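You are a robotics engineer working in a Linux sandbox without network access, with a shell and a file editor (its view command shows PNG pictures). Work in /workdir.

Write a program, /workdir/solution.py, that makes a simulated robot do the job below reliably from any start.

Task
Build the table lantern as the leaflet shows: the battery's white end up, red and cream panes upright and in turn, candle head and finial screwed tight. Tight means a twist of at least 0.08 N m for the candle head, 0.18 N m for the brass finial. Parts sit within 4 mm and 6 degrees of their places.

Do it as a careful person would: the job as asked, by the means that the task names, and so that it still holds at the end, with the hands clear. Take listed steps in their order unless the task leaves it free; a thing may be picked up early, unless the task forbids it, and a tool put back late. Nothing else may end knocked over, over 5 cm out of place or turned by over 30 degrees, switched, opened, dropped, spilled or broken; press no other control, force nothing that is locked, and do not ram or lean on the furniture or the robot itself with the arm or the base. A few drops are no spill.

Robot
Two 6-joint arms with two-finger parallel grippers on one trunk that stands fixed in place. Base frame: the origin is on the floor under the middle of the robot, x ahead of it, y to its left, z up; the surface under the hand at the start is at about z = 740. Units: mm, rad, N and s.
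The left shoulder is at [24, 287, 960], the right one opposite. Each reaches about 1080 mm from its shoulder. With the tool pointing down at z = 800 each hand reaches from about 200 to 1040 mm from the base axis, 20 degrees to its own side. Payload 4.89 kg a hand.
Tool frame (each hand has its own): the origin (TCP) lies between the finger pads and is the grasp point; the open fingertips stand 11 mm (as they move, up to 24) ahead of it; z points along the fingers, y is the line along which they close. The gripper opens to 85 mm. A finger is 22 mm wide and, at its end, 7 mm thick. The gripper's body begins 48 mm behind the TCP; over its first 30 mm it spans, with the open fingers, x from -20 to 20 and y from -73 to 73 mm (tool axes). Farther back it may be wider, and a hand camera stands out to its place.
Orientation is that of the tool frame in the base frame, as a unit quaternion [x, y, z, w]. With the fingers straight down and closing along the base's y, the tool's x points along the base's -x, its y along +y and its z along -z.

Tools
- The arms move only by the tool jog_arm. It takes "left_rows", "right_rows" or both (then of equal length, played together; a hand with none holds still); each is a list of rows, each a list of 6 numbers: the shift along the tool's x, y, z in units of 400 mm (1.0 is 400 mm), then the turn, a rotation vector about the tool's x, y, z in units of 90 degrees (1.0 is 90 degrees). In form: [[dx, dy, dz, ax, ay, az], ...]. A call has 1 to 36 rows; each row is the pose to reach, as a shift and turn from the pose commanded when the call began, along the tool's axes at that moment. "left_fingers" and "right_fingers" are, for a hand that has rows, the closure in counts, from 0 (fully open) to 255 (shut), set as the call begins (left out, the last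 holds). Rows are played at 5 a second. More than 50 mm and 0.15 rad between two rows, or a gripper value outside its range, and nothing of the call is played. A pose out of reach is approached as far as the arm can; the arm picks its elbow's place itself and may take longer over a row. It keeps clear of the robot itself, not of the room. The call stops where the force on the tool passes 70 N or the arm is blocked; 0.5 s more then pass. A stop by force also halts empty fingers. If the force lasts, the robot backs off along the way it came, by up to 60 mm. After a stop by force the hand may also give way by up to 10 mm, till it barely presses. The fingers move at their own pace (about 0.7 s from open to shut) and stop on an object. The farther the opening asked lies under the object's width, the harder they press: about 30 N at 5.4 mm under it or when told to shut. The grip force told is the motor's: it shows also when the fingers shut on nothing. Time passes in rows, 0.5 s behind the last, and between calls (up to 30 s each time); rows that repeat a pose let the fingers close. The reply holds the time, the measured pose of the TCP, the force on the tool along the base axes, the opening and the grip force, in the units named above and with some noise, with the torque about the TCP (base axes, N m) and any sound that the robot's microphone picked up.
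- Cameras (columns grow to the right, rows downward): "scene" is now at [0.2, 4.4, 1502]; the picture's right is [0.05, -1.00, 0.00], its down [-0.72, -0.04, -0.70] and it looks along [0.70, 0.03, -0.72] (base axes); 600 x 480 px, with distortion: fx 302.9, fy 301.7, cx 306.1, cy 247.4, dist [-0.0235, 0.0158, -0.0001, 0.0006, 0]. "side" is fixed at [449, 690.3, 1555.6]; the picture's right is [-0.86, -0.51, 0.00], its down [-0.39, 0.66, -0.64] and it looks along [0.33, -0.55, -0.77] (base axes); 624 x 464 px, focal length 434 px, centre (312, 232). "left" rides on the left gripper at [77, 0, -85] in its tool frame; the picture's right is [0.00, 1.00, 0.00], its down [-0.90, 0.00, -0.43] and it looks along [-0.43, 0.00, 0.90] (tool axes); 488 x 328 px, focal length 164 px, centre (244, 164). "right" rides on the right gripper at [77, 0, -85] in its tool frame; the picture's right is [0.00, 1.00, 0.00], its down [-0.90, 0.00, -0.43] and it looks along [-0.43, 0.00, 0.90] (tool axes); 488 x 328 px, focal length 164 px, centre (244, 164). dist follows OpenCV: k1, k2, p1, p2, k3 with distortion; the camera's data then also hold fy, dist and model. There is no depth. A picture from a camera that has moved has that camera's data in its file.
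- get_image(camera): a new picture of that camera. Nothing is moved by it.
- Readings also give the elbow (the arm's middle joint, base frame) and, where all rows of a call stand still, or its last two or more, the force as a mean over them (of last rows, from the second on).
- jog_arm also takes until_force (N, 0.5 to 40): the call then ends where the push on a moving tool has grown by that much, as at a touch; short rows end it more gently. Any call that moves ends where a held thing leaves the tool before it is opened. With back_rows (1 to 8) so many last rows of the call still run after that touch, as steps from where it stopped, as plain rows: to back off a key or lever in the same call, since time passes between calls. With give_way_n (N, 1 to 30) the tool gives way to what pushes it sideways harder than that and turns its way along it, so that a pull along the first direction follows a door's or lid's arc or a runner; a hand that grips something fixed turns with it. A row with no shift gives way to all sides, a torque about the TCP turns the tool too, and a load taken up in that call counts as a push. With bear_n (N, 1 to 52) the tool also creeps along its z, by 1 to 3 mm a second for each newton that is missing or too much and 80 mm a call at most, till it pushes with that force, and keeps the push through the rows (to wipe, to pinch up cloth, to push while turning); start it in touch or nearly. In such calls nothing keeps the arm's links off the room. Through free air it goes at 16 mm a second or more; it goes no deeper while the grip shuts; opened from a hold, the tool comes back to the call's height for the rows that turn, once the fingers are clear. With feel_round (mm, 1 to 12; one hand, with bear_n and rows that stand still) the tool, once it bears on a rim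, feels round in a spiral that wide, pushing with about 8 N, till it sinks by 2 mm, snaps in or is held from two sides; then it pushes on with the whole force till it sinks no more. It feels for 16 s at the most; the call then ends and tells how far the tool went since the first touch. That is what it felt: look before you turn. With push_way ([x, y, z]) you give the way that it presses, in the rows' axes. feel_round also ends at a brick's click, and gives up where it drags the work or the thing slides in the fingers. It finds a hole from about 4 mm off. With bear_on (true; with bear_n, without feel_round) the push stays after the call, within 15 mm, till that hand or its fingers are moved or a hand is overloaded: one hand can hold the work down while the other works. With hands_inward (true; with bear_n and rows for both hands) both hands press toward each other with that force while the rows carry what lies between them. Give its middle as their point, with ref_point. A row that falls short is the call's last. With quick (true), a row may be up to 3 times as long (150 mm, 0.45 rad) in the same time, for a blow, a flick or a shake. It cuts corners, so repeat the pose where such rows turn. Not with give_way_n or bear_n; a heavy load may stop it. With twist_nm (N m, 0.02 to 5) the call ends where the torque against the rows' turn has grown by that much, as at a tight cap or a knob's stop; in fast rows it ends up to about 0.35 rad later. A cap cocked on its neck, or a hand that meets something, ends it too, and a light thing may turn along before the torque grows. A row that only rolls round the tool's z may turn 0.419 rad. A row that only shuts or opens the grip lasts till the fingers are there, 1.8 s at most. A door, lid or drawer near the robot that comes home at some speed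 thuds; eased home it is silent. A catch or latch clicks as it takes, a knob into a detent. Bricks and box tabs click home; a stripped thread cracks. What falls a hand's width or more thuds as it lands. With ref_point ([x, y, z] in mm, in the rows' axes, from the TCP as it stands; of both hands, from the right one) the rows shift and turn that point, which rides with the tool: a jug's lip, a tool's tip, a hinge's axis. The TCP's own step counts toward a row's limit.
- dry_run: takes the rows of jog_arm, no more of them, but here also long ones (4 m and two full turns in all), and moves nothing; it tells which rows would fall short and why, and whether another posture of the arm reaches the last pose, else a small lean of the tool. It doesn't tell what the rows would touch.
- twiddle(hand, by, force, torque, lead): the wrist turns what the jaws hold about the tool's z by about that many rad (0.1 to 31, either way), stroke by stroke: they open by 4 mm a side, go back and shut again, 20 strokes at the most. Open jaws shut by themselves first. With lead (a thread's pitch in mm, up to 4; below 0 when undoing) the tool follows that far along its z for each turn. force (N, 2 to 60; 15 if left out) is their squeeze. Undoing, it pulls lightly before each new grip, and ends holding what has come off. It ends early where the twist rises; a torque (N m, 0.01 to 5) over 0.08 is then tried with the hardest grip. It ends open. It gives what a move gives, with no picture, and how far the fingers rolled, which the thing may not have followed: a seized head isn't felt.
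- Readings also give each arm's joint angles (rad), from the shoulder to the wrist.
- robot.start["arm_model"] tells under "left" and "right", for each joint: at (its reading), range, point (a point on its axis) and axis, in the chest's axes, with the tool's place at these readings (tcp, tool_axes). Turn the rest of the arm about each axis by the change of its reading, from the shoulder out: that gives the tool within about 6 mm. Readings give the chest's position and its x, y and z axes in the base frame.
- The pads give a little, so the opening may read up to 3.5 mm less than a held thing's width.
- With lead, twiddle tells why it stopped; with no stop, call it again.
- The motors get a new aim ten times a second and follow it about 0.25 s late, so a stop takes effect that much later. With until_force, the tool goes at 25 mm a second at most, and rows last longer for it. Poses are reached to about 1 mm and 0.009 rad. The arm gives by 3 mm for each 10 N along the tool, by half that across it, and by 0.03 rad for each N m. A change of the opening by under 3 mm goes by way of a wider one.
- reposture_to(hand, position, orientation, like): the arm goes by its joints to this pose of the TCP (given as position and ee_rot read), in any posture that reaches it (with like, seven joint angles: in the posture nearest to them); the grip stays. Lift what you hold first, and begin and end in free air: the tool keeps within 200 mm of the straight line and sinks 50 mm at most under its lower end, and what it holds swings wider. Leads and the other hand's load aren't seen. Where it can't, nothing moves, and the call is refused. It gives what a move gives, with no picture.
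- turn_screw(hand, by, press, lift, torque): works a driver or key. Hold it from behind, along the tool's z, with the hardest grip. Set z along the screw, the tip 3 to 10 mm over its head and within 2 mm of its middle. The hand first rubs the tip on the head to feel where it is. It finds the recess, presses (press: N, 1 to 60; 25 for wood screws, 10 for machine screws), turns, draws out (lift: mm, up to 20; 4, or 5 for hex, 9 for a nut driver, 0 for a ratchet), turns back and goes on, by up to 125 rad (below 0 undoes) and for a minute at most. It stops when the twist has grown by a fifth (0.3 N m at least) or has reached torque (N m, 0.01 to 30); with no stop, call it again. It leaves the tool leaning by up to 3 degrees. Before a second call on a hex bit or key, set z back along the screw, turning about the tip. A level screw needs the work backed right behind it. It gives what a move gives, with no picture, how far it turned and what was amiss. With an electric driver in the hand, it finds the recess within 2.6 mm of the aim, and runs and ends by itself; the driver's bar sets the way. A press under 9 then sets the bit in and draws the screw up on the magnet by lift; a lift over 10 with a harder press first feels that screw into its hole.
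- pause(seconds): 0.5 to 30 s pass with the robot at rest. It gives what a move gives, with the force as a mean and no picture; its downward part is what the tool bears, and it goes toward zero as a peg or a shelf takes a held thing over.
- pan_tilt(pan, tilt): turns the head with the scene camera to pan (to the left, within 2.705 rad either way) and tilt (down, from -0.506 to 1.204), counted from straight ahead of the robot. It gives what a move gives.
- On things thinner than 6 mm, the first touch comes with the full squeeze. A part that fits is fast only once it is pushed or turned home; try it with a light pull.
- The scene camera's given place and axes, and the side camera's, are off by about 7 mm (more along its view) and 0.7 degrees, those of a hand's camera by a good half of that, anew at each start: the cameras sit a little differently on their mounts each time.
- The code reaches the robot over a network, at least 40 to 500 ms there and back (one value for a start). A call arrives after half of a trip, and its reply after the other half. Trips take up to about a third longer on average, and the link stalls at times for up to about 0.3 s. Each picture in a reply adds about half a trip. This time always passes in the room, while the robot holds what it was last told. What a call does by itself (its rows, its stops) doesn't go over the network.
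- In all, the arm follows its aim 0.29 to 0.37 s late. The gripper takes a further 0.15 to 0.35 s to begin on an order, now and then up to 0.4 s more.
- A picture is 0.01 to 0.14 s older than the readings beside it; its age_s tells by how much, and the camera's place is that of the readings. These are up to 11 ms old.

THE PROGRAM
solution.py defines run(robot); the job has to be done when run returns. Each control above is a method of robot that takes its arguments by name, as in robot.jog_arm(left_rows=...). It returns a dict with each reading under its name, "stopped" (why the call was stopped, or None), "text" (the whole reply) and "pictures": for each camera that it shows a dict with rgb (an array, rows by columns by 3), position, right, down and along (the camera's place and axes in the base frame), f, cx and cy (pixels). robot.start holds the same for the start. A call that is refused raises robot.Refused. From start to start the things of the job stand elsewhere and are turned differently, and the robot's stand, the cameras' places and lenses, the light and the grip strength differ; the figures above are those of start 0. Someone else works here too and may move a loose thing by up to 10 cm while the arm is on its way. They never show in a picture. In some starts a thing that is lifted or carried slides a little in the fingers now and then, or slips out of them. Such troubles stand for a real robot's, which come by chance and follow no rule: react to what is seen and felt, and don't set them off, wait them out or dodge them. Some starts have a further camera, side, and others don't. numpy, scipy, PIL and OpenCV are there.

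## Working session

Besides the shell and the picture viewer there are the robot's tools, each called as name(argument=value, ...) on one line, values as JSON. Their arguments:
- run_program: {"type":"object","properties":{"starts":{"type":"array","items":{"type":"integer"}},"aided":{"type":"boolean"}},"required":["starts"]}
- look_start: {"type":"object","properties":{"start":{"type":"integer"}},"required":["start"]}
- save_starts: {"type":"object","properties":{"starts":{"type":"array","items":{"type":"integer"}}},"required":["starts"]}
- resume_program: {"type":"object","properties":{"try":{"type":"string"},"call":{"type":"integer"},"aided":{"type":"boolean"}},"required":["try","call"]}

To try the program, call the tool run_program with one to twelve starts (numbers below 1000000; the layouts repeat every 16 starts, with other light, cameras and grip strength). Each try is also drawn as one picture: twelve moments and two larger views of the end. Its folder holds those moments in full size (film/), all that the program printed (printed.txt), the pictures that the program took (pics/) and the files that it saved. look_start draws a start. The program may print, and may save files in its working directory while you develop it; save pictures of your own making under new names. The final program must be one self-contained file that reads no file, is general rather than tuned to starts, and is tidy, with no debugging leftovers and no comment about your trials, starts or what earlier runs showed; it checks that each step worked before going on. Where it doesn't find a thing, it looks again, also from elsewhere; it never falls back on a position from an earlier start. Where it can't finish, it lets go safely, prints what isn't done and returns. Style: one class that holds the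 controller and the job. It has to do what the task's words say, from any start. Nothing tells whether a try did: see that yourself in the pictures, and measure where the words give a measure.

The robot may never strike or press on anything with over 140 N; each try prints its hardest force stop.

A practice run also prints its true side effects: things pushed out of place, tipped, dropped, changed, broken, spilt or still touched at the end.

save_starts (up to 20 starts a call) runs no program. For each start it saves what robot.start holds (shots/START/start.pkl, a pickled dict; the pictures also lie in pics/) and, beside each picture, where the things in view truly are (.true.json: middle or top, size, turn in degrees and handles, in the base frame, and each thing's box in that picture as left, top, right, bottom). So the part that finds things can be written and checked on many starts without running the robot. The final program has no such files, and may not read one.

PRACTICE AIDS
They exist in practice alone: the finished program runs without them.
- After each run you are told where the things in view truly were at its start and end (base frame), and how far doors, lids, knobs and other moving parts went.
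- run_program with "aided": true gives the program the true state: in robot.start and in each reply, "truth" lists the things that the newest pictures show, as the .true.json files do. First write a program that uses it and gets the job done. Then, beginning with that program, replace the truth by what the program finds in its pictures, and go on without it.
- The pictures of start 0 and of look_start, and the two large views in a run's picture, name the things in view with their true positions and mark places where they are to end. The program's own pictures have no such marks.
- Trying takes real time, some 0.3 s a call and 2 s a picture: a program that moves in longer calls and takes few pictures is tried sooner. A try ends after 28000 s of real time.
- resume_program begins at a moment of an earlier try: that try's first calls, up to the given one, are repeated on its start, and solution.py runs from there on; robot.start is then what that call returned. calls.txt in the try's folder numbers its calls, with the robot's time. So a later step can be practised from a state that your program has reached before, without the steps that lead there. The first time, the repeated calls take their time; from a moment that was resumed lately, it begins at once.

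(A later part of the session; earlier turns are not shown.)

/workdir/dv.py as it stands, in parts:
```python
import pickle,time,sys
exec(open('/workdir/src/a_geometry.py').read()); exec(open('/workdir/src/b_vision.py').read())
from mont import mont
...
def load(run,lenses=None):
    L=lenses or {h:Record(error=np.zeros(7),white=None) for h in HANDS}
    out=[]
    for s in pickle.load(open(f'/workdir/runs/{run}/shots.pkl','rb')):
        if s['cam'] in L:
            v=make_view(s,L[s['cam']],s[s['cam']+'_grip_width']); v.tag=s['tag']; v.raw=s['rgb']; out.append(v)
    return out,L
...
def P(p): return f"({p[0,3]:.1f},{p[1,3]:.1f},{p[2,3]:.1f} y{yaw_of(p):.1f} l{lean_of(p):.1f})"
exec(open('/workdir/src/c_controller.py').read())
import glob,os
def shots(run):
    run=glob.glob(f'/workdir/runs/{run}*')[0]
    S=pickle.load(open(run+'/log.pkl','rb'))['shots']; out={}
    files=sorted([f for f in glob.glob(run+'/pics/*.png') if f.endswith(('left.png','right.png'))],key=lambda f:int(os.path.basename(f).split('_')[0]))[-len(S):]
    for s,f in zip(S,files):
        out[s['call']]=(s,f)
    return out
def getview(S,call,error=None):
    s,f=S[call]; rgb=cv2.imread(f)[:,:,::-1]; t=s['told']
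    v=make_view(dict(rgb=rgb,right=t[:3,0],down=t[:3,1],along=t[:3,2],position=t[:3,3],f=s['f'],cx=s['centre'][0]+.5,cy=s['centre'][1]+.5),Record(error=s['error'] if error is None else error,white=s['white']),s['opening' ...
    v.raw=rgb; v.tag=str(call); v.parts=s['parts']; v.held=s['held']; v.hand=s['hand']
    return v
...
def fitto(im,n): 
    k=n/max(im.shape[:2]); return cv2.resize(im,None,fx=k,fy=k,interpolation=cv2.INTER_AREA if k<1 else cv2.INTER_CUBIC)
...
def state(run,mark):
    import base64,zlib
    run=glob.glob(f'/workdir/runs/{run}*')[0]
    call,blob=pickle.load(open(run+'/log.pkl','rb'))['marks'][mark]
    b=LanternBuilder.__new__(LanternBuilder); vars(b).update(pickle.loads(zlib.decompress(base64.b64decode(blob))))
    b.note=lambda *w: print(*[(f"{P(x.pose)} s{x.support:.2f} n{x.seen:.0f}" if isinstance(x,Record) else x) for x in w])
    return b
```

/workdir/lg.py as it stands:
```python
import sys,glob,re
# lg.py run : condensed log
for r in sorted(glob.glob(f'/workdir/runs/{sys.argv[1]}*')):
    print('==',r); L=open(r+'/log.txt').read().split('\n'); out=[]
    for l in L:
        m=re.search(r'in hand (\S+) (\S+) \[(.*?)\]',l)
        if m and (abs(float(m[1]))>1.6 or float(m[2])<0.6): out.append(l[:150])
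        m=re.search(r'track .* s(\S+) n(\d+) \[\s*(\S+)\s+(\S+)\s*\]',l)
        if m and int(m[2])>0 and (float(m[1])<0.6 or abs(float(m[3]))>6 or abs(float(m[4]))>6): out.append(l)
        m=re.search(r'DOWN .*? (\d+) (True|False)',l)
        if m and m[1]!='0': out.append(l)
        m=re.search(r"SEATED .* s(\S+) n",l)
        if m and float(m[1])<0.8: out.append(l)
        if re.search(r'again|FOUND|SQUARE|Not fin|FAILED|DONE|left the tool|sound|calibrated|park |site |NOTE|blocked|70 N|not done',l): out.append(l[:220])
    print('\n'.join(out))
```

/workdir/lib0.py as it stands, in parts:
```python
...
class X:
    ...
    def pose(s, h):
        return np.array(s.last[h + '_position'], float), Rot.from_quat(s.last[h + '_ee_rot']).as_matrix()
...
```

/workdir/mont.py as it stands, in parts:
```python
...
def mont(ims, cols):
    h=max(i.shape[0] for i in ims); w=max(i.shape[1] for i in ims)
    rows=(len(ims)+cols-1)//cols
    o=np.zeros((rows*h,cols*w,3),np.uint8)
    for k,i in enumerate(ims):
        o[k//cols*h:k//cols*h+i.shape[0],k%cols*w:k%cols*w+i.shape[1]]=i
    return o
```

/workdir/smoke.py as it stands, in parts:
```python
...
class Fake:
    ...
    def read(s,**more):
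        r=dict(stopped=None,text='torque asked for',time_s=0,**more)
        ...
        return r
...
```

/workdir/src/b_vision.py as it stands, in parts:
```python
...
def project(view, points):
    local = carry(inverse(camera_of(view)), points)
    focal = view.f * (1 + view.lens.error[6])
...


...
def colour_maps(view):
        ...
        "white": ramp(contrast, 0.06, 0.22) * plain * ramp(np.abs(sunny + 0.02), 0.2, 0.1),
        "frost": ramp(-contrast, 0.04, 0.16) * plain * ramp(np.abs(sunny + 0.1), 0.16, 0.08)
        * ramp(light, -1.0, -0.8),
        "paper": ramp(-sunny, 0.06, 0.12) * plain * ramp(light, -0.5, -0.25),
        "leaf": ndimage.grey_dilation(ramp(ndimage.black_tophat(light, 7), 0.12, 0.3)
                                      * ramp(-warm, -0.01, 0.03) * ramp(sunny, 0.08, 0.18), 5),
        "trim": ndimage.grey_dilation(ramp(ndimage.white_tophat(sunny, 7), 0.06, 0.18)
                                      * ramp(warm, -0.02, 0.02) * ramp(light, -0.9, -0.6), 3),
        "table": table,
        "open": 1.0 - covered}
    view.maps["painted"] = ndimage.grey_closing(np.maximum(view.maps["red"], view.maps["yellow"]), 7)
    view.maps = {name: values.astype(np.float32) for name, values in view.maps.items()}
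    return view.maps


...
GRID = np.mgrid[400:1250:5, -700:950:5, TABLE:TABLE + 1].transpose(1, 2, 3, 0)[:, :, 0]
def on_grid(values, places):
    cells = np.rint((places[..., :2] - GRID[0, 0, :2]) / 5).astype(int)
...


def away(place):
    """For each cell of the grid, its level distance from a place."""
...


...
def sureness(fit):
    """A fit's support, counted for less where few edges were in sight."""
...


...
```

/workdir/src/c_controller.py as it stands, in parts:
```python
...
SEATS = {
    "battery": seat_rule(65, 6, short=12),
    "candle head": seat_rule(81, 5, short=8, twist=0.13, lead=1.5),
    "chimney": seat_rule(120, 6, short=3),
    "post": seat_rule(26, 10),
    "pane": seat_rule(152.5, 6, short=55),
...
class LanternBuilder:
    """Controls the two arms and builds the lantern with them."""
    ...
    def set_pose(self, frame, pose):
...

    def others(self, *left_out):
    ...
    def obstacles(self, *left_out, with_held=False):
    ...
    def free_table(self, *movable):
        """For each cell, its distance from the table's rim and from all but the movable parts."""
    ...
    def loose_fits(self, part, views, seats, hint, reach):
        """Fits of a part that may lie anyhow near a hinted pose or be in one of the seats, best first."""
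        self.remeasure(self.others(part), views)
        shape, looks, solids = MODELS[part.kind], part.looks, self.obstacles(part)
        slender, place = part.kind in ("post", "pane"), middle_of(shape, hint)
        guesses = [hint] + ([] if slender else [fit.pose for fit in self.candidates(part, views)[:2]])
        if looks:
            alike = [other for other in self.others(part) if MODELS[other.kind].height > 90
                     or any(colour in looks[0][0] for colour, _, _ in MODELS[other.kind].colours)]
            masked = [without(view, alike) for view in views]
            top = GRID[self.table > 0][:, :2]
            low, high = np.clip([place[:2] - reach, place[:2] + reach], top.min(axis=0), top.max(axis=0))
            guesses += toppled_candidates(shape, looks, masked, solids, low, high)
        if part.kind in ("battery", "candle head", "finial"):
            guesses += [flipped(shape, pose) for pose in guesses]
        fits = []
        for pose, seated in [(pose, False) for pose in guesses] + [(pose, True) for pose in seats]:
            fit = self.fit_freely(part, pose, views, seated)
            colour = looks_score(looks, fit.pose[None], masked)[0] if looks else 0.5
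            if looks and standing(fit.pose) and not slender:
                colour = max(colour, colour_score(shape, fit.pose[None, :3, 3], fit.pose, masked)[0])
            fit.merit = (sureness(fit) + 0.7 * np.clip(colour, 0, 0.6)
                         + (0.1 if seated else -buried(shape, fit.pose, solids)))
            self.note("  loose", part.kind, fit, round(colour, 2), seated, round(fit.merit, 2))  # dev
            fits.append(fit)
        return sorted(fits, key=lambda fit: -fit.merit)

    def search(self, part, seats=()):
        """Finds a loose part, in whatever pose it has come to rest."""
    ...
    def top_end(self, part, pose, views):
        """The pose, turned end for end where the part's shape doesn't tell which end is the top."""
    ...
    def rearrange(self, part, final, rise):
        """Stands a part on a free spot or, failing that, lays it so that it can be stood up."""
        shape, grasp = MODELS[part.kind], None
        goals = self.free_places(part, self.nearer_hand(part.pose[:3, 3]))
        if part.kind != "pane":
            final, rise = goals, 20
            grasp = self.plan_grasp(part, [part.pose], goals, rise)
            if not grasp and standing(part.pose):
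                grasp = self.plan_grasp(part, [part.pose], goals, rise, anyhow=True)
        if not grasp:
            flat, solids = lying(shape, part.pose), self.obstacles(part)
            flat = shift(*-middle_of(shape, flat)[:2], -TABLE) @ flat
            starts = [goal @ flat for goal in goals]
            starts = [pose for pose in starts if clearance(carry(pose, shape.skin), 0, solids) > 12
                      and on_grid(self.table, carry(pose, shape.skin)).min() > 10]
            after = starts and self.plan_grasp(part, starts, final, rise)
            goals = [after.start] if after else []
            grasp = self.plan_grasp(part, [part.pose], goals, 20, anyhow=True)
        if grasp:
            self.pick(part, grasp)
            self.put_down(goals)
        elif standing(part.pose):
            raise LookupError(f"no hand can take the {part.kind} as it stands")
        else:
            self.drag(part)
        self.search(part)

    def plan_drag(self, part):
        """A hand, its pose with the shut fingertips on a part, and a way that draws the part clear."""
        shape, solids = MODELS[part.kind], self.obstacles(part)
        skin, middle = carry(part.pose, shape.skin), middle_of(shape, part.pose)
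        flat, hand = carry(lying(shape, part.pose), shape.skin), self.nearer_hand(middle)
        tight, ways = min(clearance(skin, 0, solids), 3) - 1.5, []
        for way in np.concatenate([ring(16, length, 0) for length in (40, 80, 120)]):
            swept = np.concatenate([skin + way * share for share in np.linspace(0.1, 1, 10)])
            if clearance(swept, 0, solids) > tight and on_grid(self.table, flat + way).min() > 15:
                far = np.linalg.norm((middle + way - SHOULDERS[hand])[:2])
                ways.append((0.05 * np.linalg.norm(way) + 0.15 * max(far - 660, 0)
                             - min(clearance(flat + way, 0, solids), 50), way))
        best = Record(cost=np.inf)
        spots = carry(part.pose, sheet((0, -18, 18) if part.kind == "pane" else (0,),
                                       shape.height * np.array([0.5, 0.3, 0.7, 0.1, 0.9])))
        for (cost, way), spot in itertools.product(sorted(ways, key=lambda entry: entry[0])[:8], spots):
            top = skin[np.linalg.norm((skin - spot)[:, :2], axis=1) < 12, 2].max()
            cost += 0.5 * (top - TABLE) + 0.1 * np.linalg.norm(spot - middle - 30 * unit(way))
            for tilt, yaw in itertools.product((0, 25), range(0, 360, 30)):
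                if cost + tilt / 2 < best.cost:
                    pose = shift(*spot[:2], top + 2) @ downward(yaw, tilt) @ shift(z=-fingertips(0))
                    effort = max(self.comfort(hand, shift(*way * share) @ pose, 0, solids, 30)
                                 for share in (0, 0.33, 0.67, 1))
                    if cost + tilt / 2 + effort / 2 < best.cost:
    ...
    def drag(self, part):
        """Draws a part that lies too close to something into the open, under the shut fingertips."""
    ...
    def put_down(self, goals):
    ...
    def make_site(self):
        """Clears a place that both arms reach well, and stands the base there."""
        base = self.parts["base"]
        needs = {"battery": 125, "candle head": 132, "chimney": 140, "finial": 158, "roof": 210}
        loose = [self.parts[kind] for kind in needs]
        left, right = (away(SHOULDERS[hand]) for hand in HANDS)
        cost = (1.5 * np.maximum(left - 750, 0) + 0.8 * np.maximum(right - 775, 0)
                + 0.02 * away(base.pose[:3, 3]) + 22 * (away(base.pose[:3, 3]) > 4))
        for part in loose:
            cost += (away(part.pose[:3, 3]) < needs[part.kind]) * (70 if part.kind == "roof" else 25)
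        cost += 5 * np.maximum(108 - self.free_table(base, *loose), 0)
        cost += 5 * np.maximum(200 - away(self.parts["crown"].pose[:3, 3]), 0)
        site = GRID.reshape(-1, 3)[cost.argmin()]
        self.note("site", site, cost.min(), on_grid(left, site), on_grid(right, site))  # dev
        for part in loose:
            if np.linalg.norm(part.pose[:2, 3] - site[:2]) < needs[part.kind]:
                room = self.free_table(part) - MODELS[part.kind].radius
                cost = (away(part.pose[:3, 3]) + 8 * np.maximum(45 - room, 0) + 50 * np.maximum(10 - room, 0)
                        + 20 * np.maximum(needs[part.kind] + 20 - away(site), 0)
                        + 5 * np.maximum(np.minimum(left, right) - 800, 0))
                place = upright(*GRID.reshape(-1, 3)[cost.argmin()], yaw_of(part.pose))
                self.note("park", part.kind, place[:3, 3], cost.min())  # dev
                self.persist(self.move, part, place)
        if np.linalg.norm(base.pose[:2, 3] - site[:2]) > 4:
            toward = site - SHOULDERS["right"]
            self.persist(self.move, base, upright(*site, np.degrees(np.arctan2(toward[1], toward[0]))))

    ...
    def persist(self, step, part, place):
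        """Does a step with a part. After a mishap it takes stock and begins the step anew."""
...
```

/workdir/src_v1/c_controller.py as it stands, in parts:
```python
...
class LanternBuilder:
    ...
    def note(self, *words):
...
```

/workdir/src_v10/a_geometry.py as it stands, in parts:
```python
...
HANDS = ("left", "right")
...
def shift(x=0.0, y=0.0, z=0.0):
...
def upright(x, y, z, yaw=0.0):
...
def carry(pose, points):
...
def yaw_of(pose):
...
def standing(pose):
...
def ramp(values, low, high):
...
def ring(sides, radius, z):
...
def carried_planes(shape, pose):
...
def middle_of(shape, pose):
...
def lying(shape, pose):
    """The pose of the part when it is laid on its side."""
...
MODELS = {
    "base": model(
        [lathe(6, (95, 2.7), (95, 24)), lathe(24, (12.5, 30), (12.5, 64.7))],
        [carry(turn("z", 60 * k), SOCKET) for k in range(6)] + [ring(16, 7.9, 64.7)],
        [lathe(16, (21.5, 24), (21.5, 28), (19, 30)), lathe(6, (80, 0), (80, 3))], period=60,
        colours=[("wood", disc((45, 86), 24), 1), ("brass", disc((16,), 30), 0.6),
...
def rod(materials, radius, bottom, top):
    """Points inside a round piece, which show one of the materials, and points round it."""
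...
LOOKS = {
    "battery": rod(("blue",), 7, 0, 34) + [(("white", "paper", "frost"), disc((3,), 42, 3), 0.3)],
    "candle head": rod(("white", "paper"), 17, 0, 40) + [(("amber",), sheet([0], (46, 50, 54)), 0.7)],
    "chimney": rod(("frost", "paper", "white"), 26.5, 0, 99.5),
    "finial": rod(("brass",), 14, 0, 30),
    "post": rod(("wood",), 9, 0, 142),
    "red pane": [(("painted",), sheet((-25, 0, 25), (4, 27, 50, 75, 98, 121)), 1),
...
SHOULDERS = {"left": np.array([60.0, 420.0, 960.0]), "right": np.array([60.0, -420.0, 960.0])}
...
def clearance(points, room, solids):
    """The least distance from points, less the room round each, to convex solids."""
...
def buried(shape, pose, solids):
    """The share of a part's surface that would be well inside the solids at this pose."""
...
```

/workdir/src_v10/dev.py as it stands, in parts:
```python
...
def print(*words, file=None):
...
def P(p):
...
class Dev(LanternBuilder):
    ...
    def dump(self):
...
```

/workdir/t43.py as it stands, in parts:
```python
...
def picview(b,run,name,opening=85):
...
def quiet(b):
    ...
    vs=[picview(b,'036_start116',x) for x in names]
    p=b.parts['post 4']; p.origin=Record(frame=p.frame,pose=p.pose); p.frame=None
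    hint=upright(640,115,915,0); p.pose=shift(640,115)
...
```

View /workdir/v/a.png

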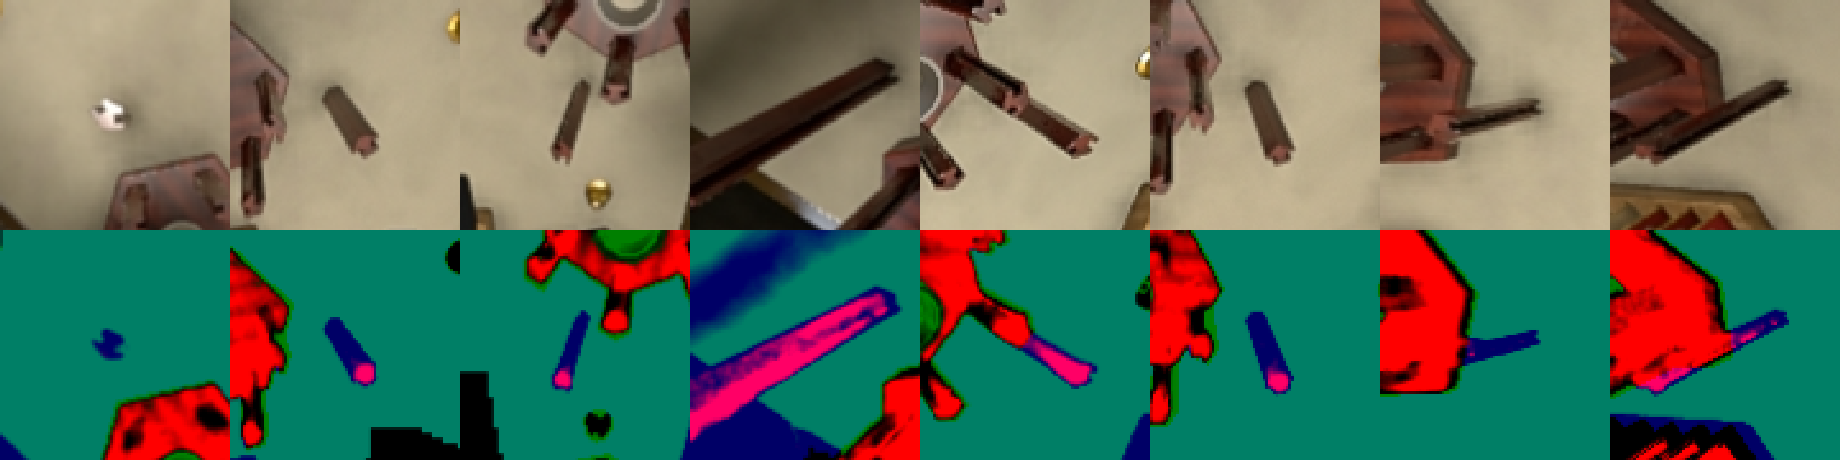

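```bash
cd /workdir && python3 - <<'E'
p='src/b_vision.py'
s=open(p).read()
old='''        "table": table,
'''
new='''        "speck": ndimage.grey_closing(table, 21) - table,
        "table": table,
'''
assert old in s; s=s.replace(old,new)
open(p,'w').write(s)
p='src/a_geometry.py'
s=open(p).read()
old='''    "post": rod(("wood",), 9, 0, 142),'''
new='''    "post": rod(("wood", "speck"), 9, 0, 142),'''
assert old in s; s=s.replace(old,new)
open(p,'w').write(s)
E
export OMP_NUM_THREADS=1 OPENBLAS_NUM_THREADS=1; python3 t43.py yes | grep -v remeas; grep -H -E "FOUND|MARK mishap" runs/035_start10[2589]/log.txt runs/037_start116/log.txt | cut -c1-170; grep -E "MARK mishap" runs/035_start104/log.txt
```

```text
  loose post (639.4,126.1,740.0 y-42.5 l0.0) s0.32 n77 0.02 False 0.2
5.740459203720093

  loose post (638.7,112.8,740.0 y-1.1 l0.0) s0.45 n14 0.0 False 0.11
3.6503593921661377

  loose post (643.1,122.9,740.0 y-150.7 l0.0) s0.50 n182 0.04 False 0.4
  loose post (690.9,209.1,740.0 y-157.2 l0.0) s0.82 n262 0.24 False 0.93
  loose post (632.7,88.9,892.1 y57.4 l97.4) s0.49 n438 0.24 False 0.64
14.678211212158203

  loose post (652.0,122.1,740.0 y0.9 l0.0) s0.60 n81 0.03 False 0.43
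  loose post (684.9,191.6,882.2 y-179.1 l180.0) s0.47 n298 -0.09 False 0.44
  loose post (691.2,209.5,740.0 y-155.5 l0.0) s0.81 n295 0.19 False 0.89
13.72709608078003
runs/035_start102/log.txt:[348] MARK mishap 348 t 809.7
runs/035_start102/log.txt:[377] FOUND post (762.2,272.8,740.0 y-129.2 l0.0) [762.17 272.84 811.1 ] 0.95 False
runs/035_start105/log.txt:[529] MARK mishap 529 t 1191.0
runs/035_start105/log.txt:[538] FOUND crown (638.3,390.2,740.0 y21.8 l0.0) [638.28 390.23 779.  ] 1.23 False
runs/035_start108/log.txt:[225] MARK mishap 225 t 572.9
runs/035_start108/log.txt:[242] FOUND post (705.8,256.5,749.9 y45.5 l90.0) [655.92 205.85 749.9 ] 1.25 False
runs/035_start108/log.txt:[268] FOUND post (676.5,212.1,740.0 y-21.8 l0.0) [676.51 212.06 811.1 ] 0.94 False
runs/035_start109/log.txt:[244] MARK mishap 244 t 565.6
runs/035_start109/log.txt:[279] FOUND post (783.1,163.7,740.0 y83.3 l0.0) [783.1  163.67 811.1 ] 1.09 False
runs/037_start116/log.txt:[419] MARK mishap 419 t 1015.3
runs/037_start116/log.txt:[428] FOUND pane (599.7,289.0,742.0 y15.3 l90.0) [597.88 351.51 742.  ] 1.02 False
runs/037_start116/log.txt:[453] FOUND pane (604.6,251.9,742.0 y101.8 l90.0) [665.78 264.68 742.  ] 1.28 False
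runs/037_start116/log.txt:[468] MARK mishap 468 t 1135.4
runs/037_start116/log.txt:[478] FOUND pane (606.1,239.2,740.3 y-37.0 l89.1) [667.44 251.03 741.28] 1.3 False
runs/037_start116/log.txt:[494] MARK mishap 494 t 1197.2
runs/037_start116/log.txt:[504] FOUND pane (623.4,214.4,742.0 y99.8 l90.0) [684.89 225.71 742.  ] 1.13 False
[421] MARK mishap 421 t 931.5
[576] MARK mishap 576 t 1397.3
[729] MARK mishap 729 t 1881.4
[917] MARK mishap 917 t 2356.4
[929] MARK mishap 929 t 2375.0
```

```bash
cd /workdir && sed -i "s/p=b.parts\['post 4'\]; p.origin/p=b.parts['post 4']; p.looks=LOOKS['post']; p.origin/" t43.py; for d in runs/*; do n=$(ls $d/pics 2>/dev/null | wc -l); [ $n -gt 0 ] && echo -n "$(basename $d) "; done; echo
cat > t45.py <<'E'
# t45.py run:mishapcall:partname  -> first circle search
from t43 import *
for a in sys.argv[1:]:
    r,c,name=a.split(':'); b=state(r,'mishap '+c); quiet(b); S=shots(r)
    calls=[k for k in S if k>int(c)][:3]; vs=[getview(S,k) for k in calls]
    p=[q for q in b.parts.values() if q.kind==name and not q.frame][0]
    if name=='post': p.looks=LOOKS['post']
    hint=p.pose; p.pose=shift(*hint[:2,3]); print(a,P(hint)); t=time.time(); b.loose_fits(p,vs,[],hint,320); print(round(time.time()-t))
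E
export OMP_NUM_THREADS=1 OPENBLAS_NUM_THREADS=1; python3 t43.py yes | grep -v remeas > /tmp/a.txt & python3 t45.py 035_start102:348:post 035_start108:225:post 035_start109:244:post 035_start104:421:pane 037_start116:419:pane | grep -v remeas; wait; cat /tmp/a.txt; python3 lg.py 037_start116 | cut -c1-200 | tail -22
```

```text
035_start100 035_start101 035_start102 035_start103 035_start104 035_start105 035_start106 035_start107 035_start108 035_start109 035_start110 035_start99 036_start111 036_start112 036_start113 036_start114 036_start115 036_start116 036_start117 036_start118 036_start119 036_start120 036_start121 036_start122 037_start111 037_start116 
035_start102:348:post (724.3,169.6,915.3 y-110.1 l0.6)
  loose post (713.3,158.5,740.0 y-81.9 l0.0) s0.39 n83 0.01 False 0.24
  loose post (761.9,272.7,740.0 y-129.6 l0.0) s0.90 n108 0.63 False 1.18
  loose post (653.9,19.7,882.2 y105.8 l180.0) s0.31 n159 0.16 False 0.39
  loose post (877.0,130.5,748.4 y20.0 l88.9) s0.52 n88 0.01 False 0.02
  loose post (554.0,430.6,740.0 y-29.3 l0.0) s0.23 n178 -0.01 False 0.2
12
035_start108:225:post (719.3,269.3,920.2 y95.7 l0.6)
  loose post (715.9,269.9,740.0 y90.0 l0.0) s0.08 n106 -0.01 False 0.07
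  loose post (605.6,155.5,749.9 y-134.5 l90.0) s0.84 n195 0.8 False 1.18
  loose post (511.0,531.0,749.1 y-78.0 l90.0) s0.23 n165 0.11 False 0.29
  loose post (717.6,655.8,749.9 y66.6 l90.0) s0.13 n139 0.05 False 0.05
  loose post (684.6,244.7,740.0 y-164.2 l0.0) s0.31 n109 0.28 False 0.46
14
035_start109:244:post (764.8,100.5,918.8 y52.9 l0.2)
  loose post (769.9,102.1,740.0 y-120.9 l0.0) s0.19 n113 -0.01 False 0.16
  loose post (783.1,163.7,740.0 y81.1 l0.0) s0.85 n127 0.56 False 1.12
  loose post (673.2,-95.0,749.9 y5.7 l90.0) s0.52 n217 0.31 False 0.65
  loose post (665.4,-77.1,740.0 y-100.7 l0.0) s0.33 n183 0.05 False 0.33
  loose post (842.3,-13.5,880.4 y83.3 l170.4) s0.59 n104 0.15 False 0.52
14
035_start104:421:pane (772.2,-3.7,893.7 y1.9 l3.1)
  loose pane (770.9,2.0,896.1 y3.3 l0.5) s0.43 n346 0.02 False 0.42
  loose pane (669.2,208.3,742.0 y163.2 l90.0) s0.08 n83 0.02 False 0.08
  loose pane (857.5,290.3,822.4 y-1.9 l131.1) s0.58 n36 0.16 False 0.24
  loose pane (847.7,-9.0,858.2 y9.6 l174.3) s0.56 n169 0.19 False 0.59
  loose pane (807.1,-8.2,799.6 y7.3 l116.8) s0.67 n207 0.12 False 0.68
6
037_start116:419:pane (604.8,291.1,908.0 y0.3 l0.3)
  loose pane (606.4,287.5,895.1 y4.7 l1.5) s0.21 n328 0.01 False 0.21
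  loose pane (599.7,288.9,742.0 y73.5 l90.0) s0.87 n280 0.3 False 1.02
  loose pane (641.7,481.5,739.3 y90.6 l9.3) s0.43 n131 0.1 False 0.32
  loose pane (613.4,331.4,874.9 y49.4 l167.3) s0.51 n200 0.15 False 0.57
  loose pane (568.7,322.7,742.0 y-83.3 l90.0) s0.39 n240 0.15 False 0.47
6

  loose post (639.4,126.1,740.0 y-42.5 l0.0) s0.32 n77 0.02 False 0.2
  loose post (691.8,209.5,740.0 y-155.4 l0.0) s0.83 n104 0.6 False 1.11
  loose post (672.0,-112.1,749.1 y42.5 l90.0) s0.55 n89 0.3 False 0.62
  loose post (760.3,-144.4,749.1 y-15.2 l90.0) s0.42 n101 0.32 False 0.54
  loose post (690.5,-120.7,749.9 y19.6 l90.0) s0.21 n83 0.3 False 0.34
12.000824689865112

  loose post (638.7,112.8,740.0 y-1.1 l0.0) s0.45 n14 0.0 False 0.11
  loose post (666.3,-98.8,747.9 y-16.3 l90.0) s0.27 n293 0.01 False 0.25
  loose post (650.9,-150.7,740.0 y-111.1 l0.0) s0.09 n57 0.01 False 0.07
  loose post (882.3,27.2,882.2 y43.1 l180.0) s0.41 n110 0.08 False 0.25
  loose post (725.8,-30.5,857.5 y81.6 l137.0) s0.25 n121 0.02 False 0.23
10.322510957717896

  loose post (643.1,122.9,740.0 y-150.7 l0.0) s0.50 n182 0.03 False 0.39
  loose post (690.9,209.1,882.2 y22.6 l180.0) s0.83 n261 0.74 False 1.19
  loose post (552.0,886.7,749.1 y180.0 l90.0) s0.51 n167 0.3 False 0.67
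  loose post (1203.9,-111.8,749.1 y-89.0 l90.0) s0.79 n103 0.32 False 0.89
  loose post (1218.4,864.8,749.9 y55.1 l90.0) s0.25 n107 0.16 False 0.32
17.440050840377808

  loose post (652.0,122.1,740.0 y0.9 l0.0) s0.60 n81 0.03 False 0.43
  loose post (691.2,209.5,882.2 y24.5 l180.0) s0.81 n294 0.69 False 1.18
  loose post (1141.6,-48.8,747.9 y62.0 l90.0) s0.30 n130 -0.03 False 0.26
  loose post (1220.6,671.0,749.9 y38.3 l90.0) s0.31 n68 -0.02 False 0.24
  loose post (1216.8,877.4,749.9 y78.6 l90.0) s0.57 n142 0.39 False 0.77
17.60647439956665
[45]   track base (800.9,259.1,740.0 y-29.9 l0.0) s0.57 n169 [ 0.76 -2.14]
[47]   track base (807.9,256.3,740.0 y-29.8 l0.0) s0.63 n171 [ 7.04 -2.73]
[47] calibrated right 4 [ 1.03  4.01  0.41 -2.28  0.1  -2.77  0.31] [0.85 0.88]
[57] site [655.  75. 740.] 96.80819323109722 687.7863040218233 773.9832039521272
[57] park roof [ 685. -205.  740.] 182.77172630773896
[134] calibrated right 10 [ 1.01  3.55  0.65 -4.49 -0.13 -3.31  0.16] [0.87 0.92]
[419]     < jog_arm stopped in row 9 (left hand): the held thing left the tool; the commanded pose is now the measured one
the pane slipped out of the fingers; looking again
[428] FOUND pane (599.7,289.0,742.0 y15.3 l90.0) [597.88 351.51 742.  ] 1.02 False
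[453] FOUND pane (604.6,251.9,742.0 y101.8 l90.0) [665.78 264.68 742.  ] 1.28 False
[468]     < jog_arm stopped in row 7 (left hand): the held thing left the tool; the commanded pose is now the measured one
the pane slipped out of the fingers; looking again
[478] FOUND pane (606.1,239.2,740.3 y-37.0 l89.1) [667.44 251.03 741.28] 1.3 False
[494]     < jog_arm stopped in row 8 (left hand): the held thing left the tool; the commanded pose is now the measured one
the pane slipped out of the fingers; looking again
[504] FOUND pane (623.4,214.4,742.0 y99.8 l90.0) [684.89 225.71 742.  ] 1.13 False
[557]   in hand -0.0 0.26 [1.] pinch [-0.1  -0.09 -0.19] foot [-0.11 -0.28 -0.18] [ 0.11 -0.    0.04]
[576]   in hand 5.25 0.73 [0.93] pinch [ 1.44 -0.2   5.16] foot [1.43 0.05 5.16] [-0.01 -0.    0.46]
[599] DOWN pane 1 True [ -0.02   0.02 128.1 ] [ 0.62 -0.5   1.83]
[653]   in hand -0.0 0.41 [0.89] pinch [ 0.12  0.04 -1.07] foot [ 0.09 -0.04 -1.07] [ 0.04 -0.01 -0.19]
[784] SQUARE (656.2,75.7,740.0 y-28.9 l0.0) s0.81 n130 (657.3,75.4,900.0 y32.0 l0.0) s0.91 n346 (0.8,-0.8,0.0 y0.8 l0.0)
DONE 788 cpu 90
```

```bash
cd /workdir && python3 - <<'E'
p='src/b_vision.py'
s=open(p).read()
old='''        "speck": ndimage.grey_closing(table, 21) - table,
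'''
new='''        "speck": (ndimage.grey_closing(table, 21) - table) * ramp(warm, -0.15, -0.08),
'''
assert old in s; s=s.replace(old,new)
open(p,'w').write(s)
p='src/c_controller.py'
s=open(p).read()
old='''            fit.merit = (sureness(fit) + 0.7 * np.clip(colour, 0, 0.6)
                         + (0.1 if seated else -buried(shape, fit.pose, solids)))
'''
new='''            fit.merit = (sureness(fit) + 0.7 * np.clip(colour, 0, 0.6)
                         + (0.1 if seated else -buried(shape, fit.pose, solids))
                         - 0.3 * (on_grid(self.table, middle_of(shape, fit.pose)) < 15))
'''
assert old in s; s=s.replace(old,new)
open(p,'w').write(s)
E
grep MARK runs/037_start111/log.txt | tail -12 | tr '\n' ' '
cat > t46.py <<'E'
from t43 import *
import copy
b=state('037_start111','pane 3'); quiet(b)
vs=[picview(b,'036_start111',x) for x in ('599_left','601_left','603_left')]
base=b.parts['base']; b.set_pose(base,upright(645,100,740,yaw_of(base.pose)+8))
for n,q in b.parts.items(): print(n,P(q.pose),q.frame and q.frame.kind)
p=b.parts['pane 4']; p.origin=Record(frame=p.frame,pose=p.pose); p.frame=None
hint=upright(640,40,900,0); p.pose=shift(640,40)
f=b.loose_fits(p,vs,[],hint,320)[0]; p.pose=b.top_end(p,f.pose,vs); print(P(p.pose),middle_of(MODELS['pane'],p.pose))
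del b.note; pickle.dump(vars(b),open('v/s111.pkl','wb'))
print(GRID[b.table>0][:,:2].min(0))
E
export OMP_NUM_THREADS=1 OPENBLAS_NUM_THREADS=1; python3 t43.py yes | grep -v remeas > /tmp/a.txt & python3 t46.py; wait; cat /tmp/a.txt
```

```text
[319] MARK post 3 t 745.1 [346] MARK post 4 t 791.6 [369] MARK post 5 t 834.5 [408] MARK pane 0 t 916.6 [430] MARK pane 1 t 961.7 [452] MARK pane 2 t 1004.5 [479] MARK pane 3 t 1052.7 [505] MARK pane 4 t 1105.3 [527] MARK pane 5 t 1149.2 [557] MARK crown t 1205.8 [588] MARK roof t 1259.9 [613] MARK finial t 1473.4 base (645.0,100.0,740.0 y-24.5 l0.0) None
leaflet (973.0,91.9,740.0 y9.2 l0.0) None
post rack (848.7,440.0,740.0 y4.1 l0.0) None
post 0 (709.0,70.8,750.0 y-24.5 l0.0) base
post 1 (702.3,140.8,750.0 y35.5 l0.0) base
post 2 (638.3,170.1,750.0 y95.5 l0.0) base
post 3 (581.0,129.2,750.0 y155.5 l0.0) base
post 4 (587.7,59.2,750.0 y-144.5 l0.0) base
post 5 (651.7,29.9,750.0 y-84.5 l0.0) base
pane rack (800.7,-32.3,740.0 y3.9 l0.0) None
pane 0 (707.7,106.0,766.0 y-84.5 l0.0) base
pane 1 (608.4,151.3,766.0 y35.5 l0.0) base
pane 2 (618.8,42.7,766.0 y-24.5 l0.0) base
pane 3 (671.2,157.3,766.0 y-24.5 l0.0) base
pane 4 (803.7,-85.1,746.0 y4.0 l2.8) pane rack
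pane 5 (806.5,-119.6,746.0 y3.9 l2.5) pane rack
crown (660.7,385.7,740.0 y6.3 l0.0) None
roof (636.4,-119.9,740.0 y22.1 l0.0) None
block (730.3,557.0,740.0 y-1.5 l0.0) None
chimney (645.0,100.0,766.0 y20.5 l0.0) base
candle head (645.0,100.0,794.3 y5.5 l0.0) base
finial (580.4,285.4,740.0 y29.9 l0.0) None
battery (645.0,100.0,772.5 y-54.5 l0.0) base
  remeasured base (644.5,100.8,740.0 y-24.5 l0.0) s0.84 n1875 [-0.52  0.75]
  remeasured leaflet (967.3,91.2,740.0 y8.9 l0.0) s0.88 n60 [-5.67 -0.77]
  remeasured post rack (851.5,441.8,740.0 y4.3 l0.0) s0.95 n105 [2.84 1.89]
  remeasured pane rack (800.5,-32.6,740.0 y3.9 l0.0) s0.86 n431 [-0.18 -0.3 ]
  remeasured crown (665.8,382.1,740.0 y6.2 l0.0) s0.93 n237 [ 5.08 -3.57]
  remeasured roof (630.5,-118.5,740.0 y21.7 l0.0) s0.82 n279 [-5.89  1.44]
  loose pane (634.5,45.7,889.5 y-8.9 l2.8) s0.54 n277 0.05 False 0.54
  loose pane (691.8,-21.3,769.8 y150.4 l96.5) s0.83 n235 0.55 False 1.15
  loose pane (596.9,-25.2,852.1 y-4.3 l176.6) s0.48 n158 0.37 False 0.68
  loose pane (774.4,-138.9,742.3 y-132.0 l85.1) s0.35 n147 0.11 False 0.28
  loose pane (604.9,67.5,780.0 y-176.7 l102.9) s0.55 n197 0.33 False 0.73
(691.8,-21.3,769.8 y150.4 l96.5) [629.74 -23.23 762.75]
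[ 540. -475.]

  loose post (639.4,126.1,740.0 y-42.5 l0.0) s0.32 n77 0.02 False 0.2
  loose post (692.2,209.7,740.0 y-149.0 l0.0) s0.85 n104 0.63 False 1.13
  loose post (937.3,70.4,755.2 y-4.4 l90.8) s0.38 n121 0.25 False 0.17
  loose post (885.7,52.5,882.2 y-97.8 l180.0) s0.26 n129 -0.02 False 0.07
  loose post (691.5,199.4,749.9 y-101.3 l90.0) s0.19 n206 0.11 False 0.25
13.085280179977417

  loose post (638.7,112.8,740.0 y-1.1 l0.0) s0.45 n14 0.0 False 0.11
  loose post (765.4,-134.7,747.9 y163.8 l90.0) s0.39 n301 0.07 False 0.42
  loose post (953.2,-124.7,754.9 y8.4 l87.7) s0.31 n36 0.12 False -0.01
  loose post (907.8,75.4,750.1 y-132.9 l55.3) s0.51 n118 -0.04 False 0.29
  loose post (880.5,73.5,882.2 y47.3 l180.0) s0.34 n141 -0.0 False 0.16
10.271820306777954

  loose post (643.1,122.9,740.0 y-150.7 l0.0) s0.50 n182 0.03 False 0.39
  loose post (691.0,209.1,882.2 y22.7 l180.0) s0.81 n261 0.74 False 1.18
  loose post (551.9,886.7,749.1 y179.9 l90.0) s0.51 n168 0.3 False 0.37
  loose post (1203.9,-111.8,749.1 y-89.0 l90.0) s0.79 n103 0.32 False 0.89
  loose post (1148.4,752.3,749.9 y-124.2 l90.0) s0.28 n89 0.24 False 0.4
18.50974202156067

  loose post (652.0,122.1,740.0 y0.9 l0.0) s0.60 n81 0.03 False 0.43
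  loose post (691.2,209.5,882.2 y24.5 l180.0) s0.81 n294 0.69 False 1.18
  loose post (1219.5,64.2,749.9 y45.8 l90.0) s0.24 n100 0.13 False 0.29
  loose post (1211.1,876.5,747.9 y-92.7 l90.0) s0.74 n180 0.34 False 0.9
  loose post (775.2,885.2,749.1 y179.8 l90.0) s0.54 n145 0.26 False 0.35
17.823808193206787
```

```bash
cd /workdir && sed -i 's/middle_of(shape, fit.pose)) < 15))/middle_of(shape, fit.pose)) < 40))/' src/c_controller.py; grep -E "plan drag|pressed|dragged" runs/035_start104/log.txt | cut -c1-150 | head -42; export OMP_NUM_THREADS=1; python3 - <<'E'
from dv import *
S=shots('035_start104'); ims=[]
for c in (436,438,467,469,507,509,549,551,751,753,801,803):
    c=max(x for x in S if x<=c); v=getview(S,c); px=project(v,np.array([865,-20,770.]))
    im=(np.asarray(v.raw)[:,:,::-1]*1.6).clip(0,255).astype(np.uint8)
    im=fitto(cv2.getRectSubPix(im,(190,190),(float(px[0]),float(px[1]))),330); cv2.putText(im,str(c),(3,14),0,.45,(0,255,255),1); ims.append(im)
cv2.imwrite('v/a.png',mont(ims,6))
E
```

```text
[438] plan drag left (919.2,22.1,827.9 y-60.0 l155.0) [  0. 120.   0.] 79
[448]   pressed (918.5,22.7,826.2 y-60.1 l154.9) [0.6, -0.4, -0.1]
[449]   dragged (922.8,55.4,809.8 y-60.1 l154.9) [0.0, 0.0, -0.6]
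[450]   dragged (926.7,88.4,793.0 y-60.1 l154.9) [-0.6, 0.1, -0.4]
[451]   dragged (930.2,122.7,777.8 y-60.1 l155.1) [-0.7, -1.0, 0.5]
[469] plan drag right (909.8,12.6,785.2 y-0.0 l155.0) [ 0. 40.  0.] 92
[476]   pressed (909.2,13.4,784.2 y0.0 l155.0) [1.0, 0.1, 0.5]
[477]   dragged (915.8,53.1,770.6 y0.0 l155.0) [-0.6, -0.6, -0.4]
[487] plan drag right (856.5,-24.9,818.6 y-0.0 l180.0) [ 15.31 -36.96   0.  ] 82
[499]   pressed (856.5,-24.9,801.6 y-0.0 l180.0) [0.5, -0.1, 0.9]
[500]   dragged (871.3,-62.4,791.3 y0.2 l179.7) [0.1, 0.0, 0.9]
[509] plan drag right (923.0,3.9,786.4 y60.0 l155.0) [ -0. -40.   0.] 78
[516]   pressed (922.5,3.4,778.6 y60.1 l154.8) [0.6, 1.3, 0.3]
[517]   dragged (925.0,-30.9,774.9 y59.6 l154.9) [0.4, 3.1, 9.0]
[526] plan drag right (902.5,-67.4,776.3 y90.0 l155.0) [  -0. -120.    0.] 71
[532]   pressed (902.8,-68.1,780.1 y89.8 l154.8) [0.0, 0.3, 0.9]
[533]   dragged (902.5,-102.7,768.6 y89.8 l154.8) [-0.4, -0.2, -0.1]
[534]   dragged (903.0,-135.5,766.0 y89.9 l154.5) [-0.4, 6.3, 11.8]
[535]   dragged (903.4,-175.3,766.2 y89.9 l154.5) [-0.4, 8.0, 11.9]
[551] plan drag right (902.3,-74.5,777.5 y90.0 l155.0) [  -0. -120.    0.] 70
[557]   pressed (902.6,-74.9,779.9 y90.0 l155.0) [0.5, -0.1, 1.1]
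[558]   dragged (903.2,-107.9,766.7 y90.0 l155.0) [0.1, -0.7, -0.3]
[559]   dragged (903.7,-141.8,766.3 y90.1 l154.3) [0.4, 6.8, 11.5]
[560]   dragged (903.7,-181.4,766.3 y90.1 l154.3) [-0.4, 6.5, 14.4]
[584] plan drag right (902.4,-75.4,777.3 y90.0 l155.0) [ -0. -80.   0.] 70
[591]   pressed (902.7,-75.6,779.9 y89.9 l154.7) [-0.7, 0.3, 1.7]
[592]   dragged (902.5,-109.7,767.9 y90.2 l154.6) [0.4, 1.5, 0.5]
[593]   dragged (903.2,-143.0,766.1 y90.3 l154.1) [-0.3, 6.5, 10.7]
[609] plan drag right (902.4,-80.7,781.3 y90.0 l155.0) [ -0. -80.   0.] 76
[615]   pressed (902.3,-81.1,779.7 y89.9 l155.0) [0.2, 0.7, 0.4]
[616]   dragged (902.7,-114.6,766.2 y89.9 l154.9) [0.1, 1.1, 2.1]
[617]   dragged (903.2,-148.4,766.3 y90.0 l154.4) [0.2, 5.9, 12.4]
[633] plan drag right (902.5,-81.3,781.4 y90.0 l155.0) [ -0. -80.   0.] 76
[642]   pressed (902.2,-80.8,780.0 y90.0 l154.9) [0.8, -0.7, -0.3]
[643]   dragged (902.6,-114.7,766.3 y90.0 l155.3) [-0.3, 1.5, 1.3]
[644]   dragged (903.0,-148.6,766.1 y90.1 l154.7) [-1.9, 5.8, 11.9]
[660] plan drag right (902.6,-81.9,781.4 y90.0 l155.0) [  -0. -120.    0.] 75
[666]   pressed (902.6,-81.3,779.7 y90.0 l154.9) [-0.6, 0.2, 1.1]
[667]   dragged (902.9,-115.3,766.4 y90.0 l154.8) [-0.7, -0.5, -0.2]
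[668]   dragged (903.5,-148.9,766.2 y90.2 l154.3) [0.2, 5.1, 12.2]
[669]   dragged (903.7,-188.8,766.3 y90.2 l154.3) [0.5, 7.2, 12.1]
[685] plan drag right (902.4,-82.4,781.1 y90.0 l155.0) [  -0. -120.    0.] 75
```

View /workdir/v/a.png

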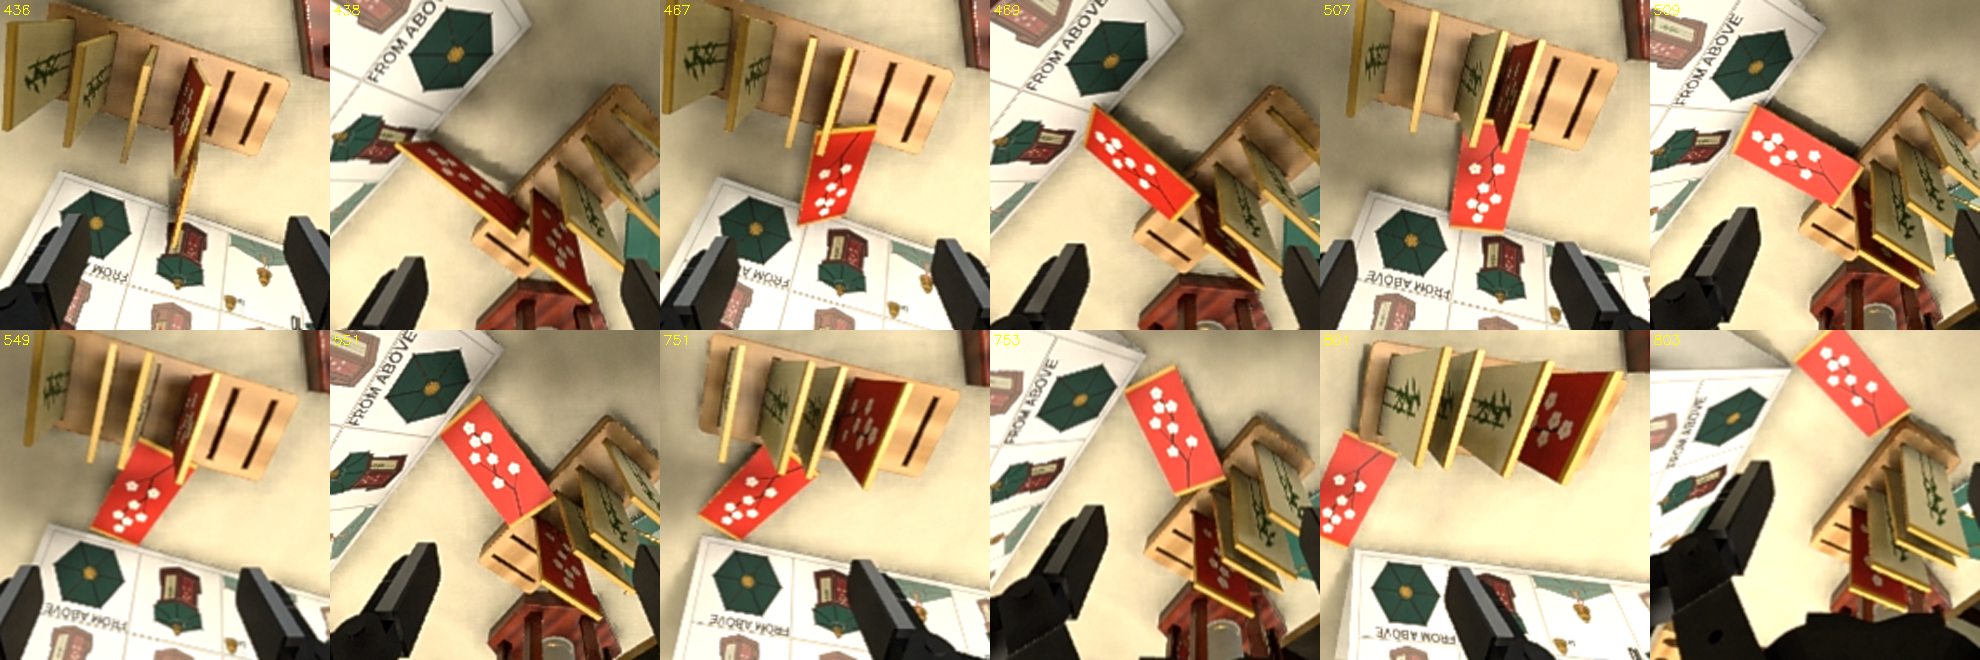

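```bash
cd /workdir && python3 - <<'E'
p='src/c_controller.py'
s=open(p).read()
def rep(old,new):
    global s
    assert s.count(old)==1,(s.count(old),old); s=s.replace(old,new)
rep('''            self.put_down(goals)
        elif standing(part.pose):
            raise LookupError(f"no hand can take the {part.kind} as it stands")
        else:
            self.drag(part)
        self.search(part)
''','''            self.put_down(goals)
        elif plan := not standing(part.pose) and self.plan_drag(part):
            self.drag(part, plan)
        else:
            self.make_room(part)
        self.search(part)

    def make_room(self, part):
        """Moves the nearest loose neighbour well away from a part that the hands cannot get at."""
        skin = carry(part.pose, MODELS[part.kind].skin)

        def gap(other):
            return clearance(skin, 0, carried_planes(MODELS[other.kind], other.pose))

        near = [other for other in self.others(part)
                if other.kind in SEATS and not other.frame and gap(other) < 110]
        if not near:
            raise LookupError(f"no hand can get at the {part.kind}")
        self.banish(min(near, key=gap), skin.mean(axis=0), 290)

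    def banish(self, part, place, distance):
        """Moves a standing part to a free spot that lies at least this far from a place."""
        room = self.free_table(part) - MODELS[part.kind].radius
        reach = np.min([away(SHOULDERS[hand]) for hand in HANDS], axis=0)
        cost = (away(part.pose[:3, 3]) + 8 * np.maximum(45 - room, 0) + 50 * np.maximum(10 - room, 0)
                + 20 * np.maximum(distance - away(place), 0) + 5 * np.maximum(reach - 800, 0))
        spot = upright(*GRID.reshape(-1, 3)[cost.argmin()], yaw_of(part.pose))
        self.note("park", part.kind, spot[:3, 3], cost.min())  # dev
        self.persist(self.move, part, spot)
''')
rep('''                room = self.free_table(part) - MODELS[part.kind].radius
                cost = (away(part.pose[:3, 3]) + 8 * np.maximum(45 - room, 0) + 50 * np.maximum(10 - room, 0)
                        + 20 * np.maximum(needs[part.kind] + 20 - away(site), 0)
                        + 5 * np.maximum(np.minimum(left, right) - 800, 0))
                place = upright(*GRID.reshape(-1, 3)[cost.argmin()], yaw_of(part.pose))
                self.note("park", part.kind, place[:3, 3], cost.min())  # dev
                self.persist(self.move, part, place)
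''','''                self.banish(part, site, needs[part.kind] + 20)
''')
open(p,'w').write(s)
E
cat > t47.py <<'E'
from dv import *
def load111():
    b=LanternBuilder.__new__(LanternBuilder); vars(b).update(pickle.load(open('v/s111.pkl','rb')))
    b.note=lambda *w: print(*[(f"{P(x.pose)} s{x.support:.2f} n{x.seen:.0f}" if isinstance(x,Record) else x) for x in w]); return b
if __name__=='__main__':
    b=load111(); part=b.parts['pane 4']; self=b
    shape, solids = MODELS[part.kind], self.obstacles(part)
    skin, middle = carry(part.pose, shape.skin), middle_of(shape, part.pose)
    print(part.pose, clearance(skin,0,solids))
    flat= carry(lying(shape, part.pose), shape.skin)
    for way in np.concatenate([ring(16, length, 0) for length in (40, 80)]):
        swept = np.concatenate([skin + way * share for share in np.linspace(0.1, 1, 10)])
        print(way, round(clearance(swept, 0, solids),1), on_grid(self.table, flat + way).min())
E
export OMP_NUM_THREADS=1 OPENBLAS_NUM_THREADS=1; python3 t47.py
```

```text
[[  0.05  -0.11  -0.99 691.8 ]
 [ -0.98  -0.19  -0.03 -21.35]
 [ -0.18   0.98  -0.11 769.85]
 [  0.     0.     0.     1.  ]] 3.0246917876012276
[40.  0.  0.] -0.4 70.0
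[36.96 15.31  0.  ] 0.1 70.0
[28.28 28.28  0.  ] -3.6 60.0
[15.31 36.96  0.  ] -3.6 45.0
[ 0. 40.  0.] -3.0 30.0
[-15.31  36.96   0.  ] -3.4 15.0
[-28.28  28.28   0.  ] -2.6 5.0
[-36.96  15.31   0.  ] -0.1 -5.0
[-40.   0.   0.] 3.4 -10.0
[-36.96 -15.31   0.  ] 2.9 -5.0
[-28.28 -28.28   0.  ] -2.7 5.0
[-15.31 -36.96   0.  ] -6.6 15.0
[ -0. -40.   0.] -5.7 30.0
[ 15.31 -36.96   0.  ] -4.2 45.0
[ 28.28 -28.28   0.  ] -3.0 60.0
[ 36.96 -15.31   0.  ] -2.3 70.0
[80.  0.  0.] -2.1 110.0
[73.91 30.61  0.  ] -3.4 105.0
[56.57 56.57  0.  ] -6.5 90.0
[30.61 73.91  0.  ] -7.3 60.0
[ 0. 80.  0.] -6.5 30.0
[-30.61  73.91   0.  ] -6.3 0.0
[-56.57  56.57   0.  ] -3.7 -25.0
[-73.91  30.61   0.  ] -1.4 -45.0
[-80.   0.   0.] 3.8 -50.0
[-73.91 -30.61   0.  ] 2.5 -45.0
[-56.57 -56.57   0.  ] -9.0 -25.0
[-30.61 -73.91   0.  ] -9.0 0.0
[ -0. -80.   0.] -8.8 30.0
[ 30.61 -73.91   0.  ] -7.6 60.0
[ 56.57 -56.57   0.  ] -4.1 90.0
[ 73.91 -30.61   0.  ] -2.9 105.0
```

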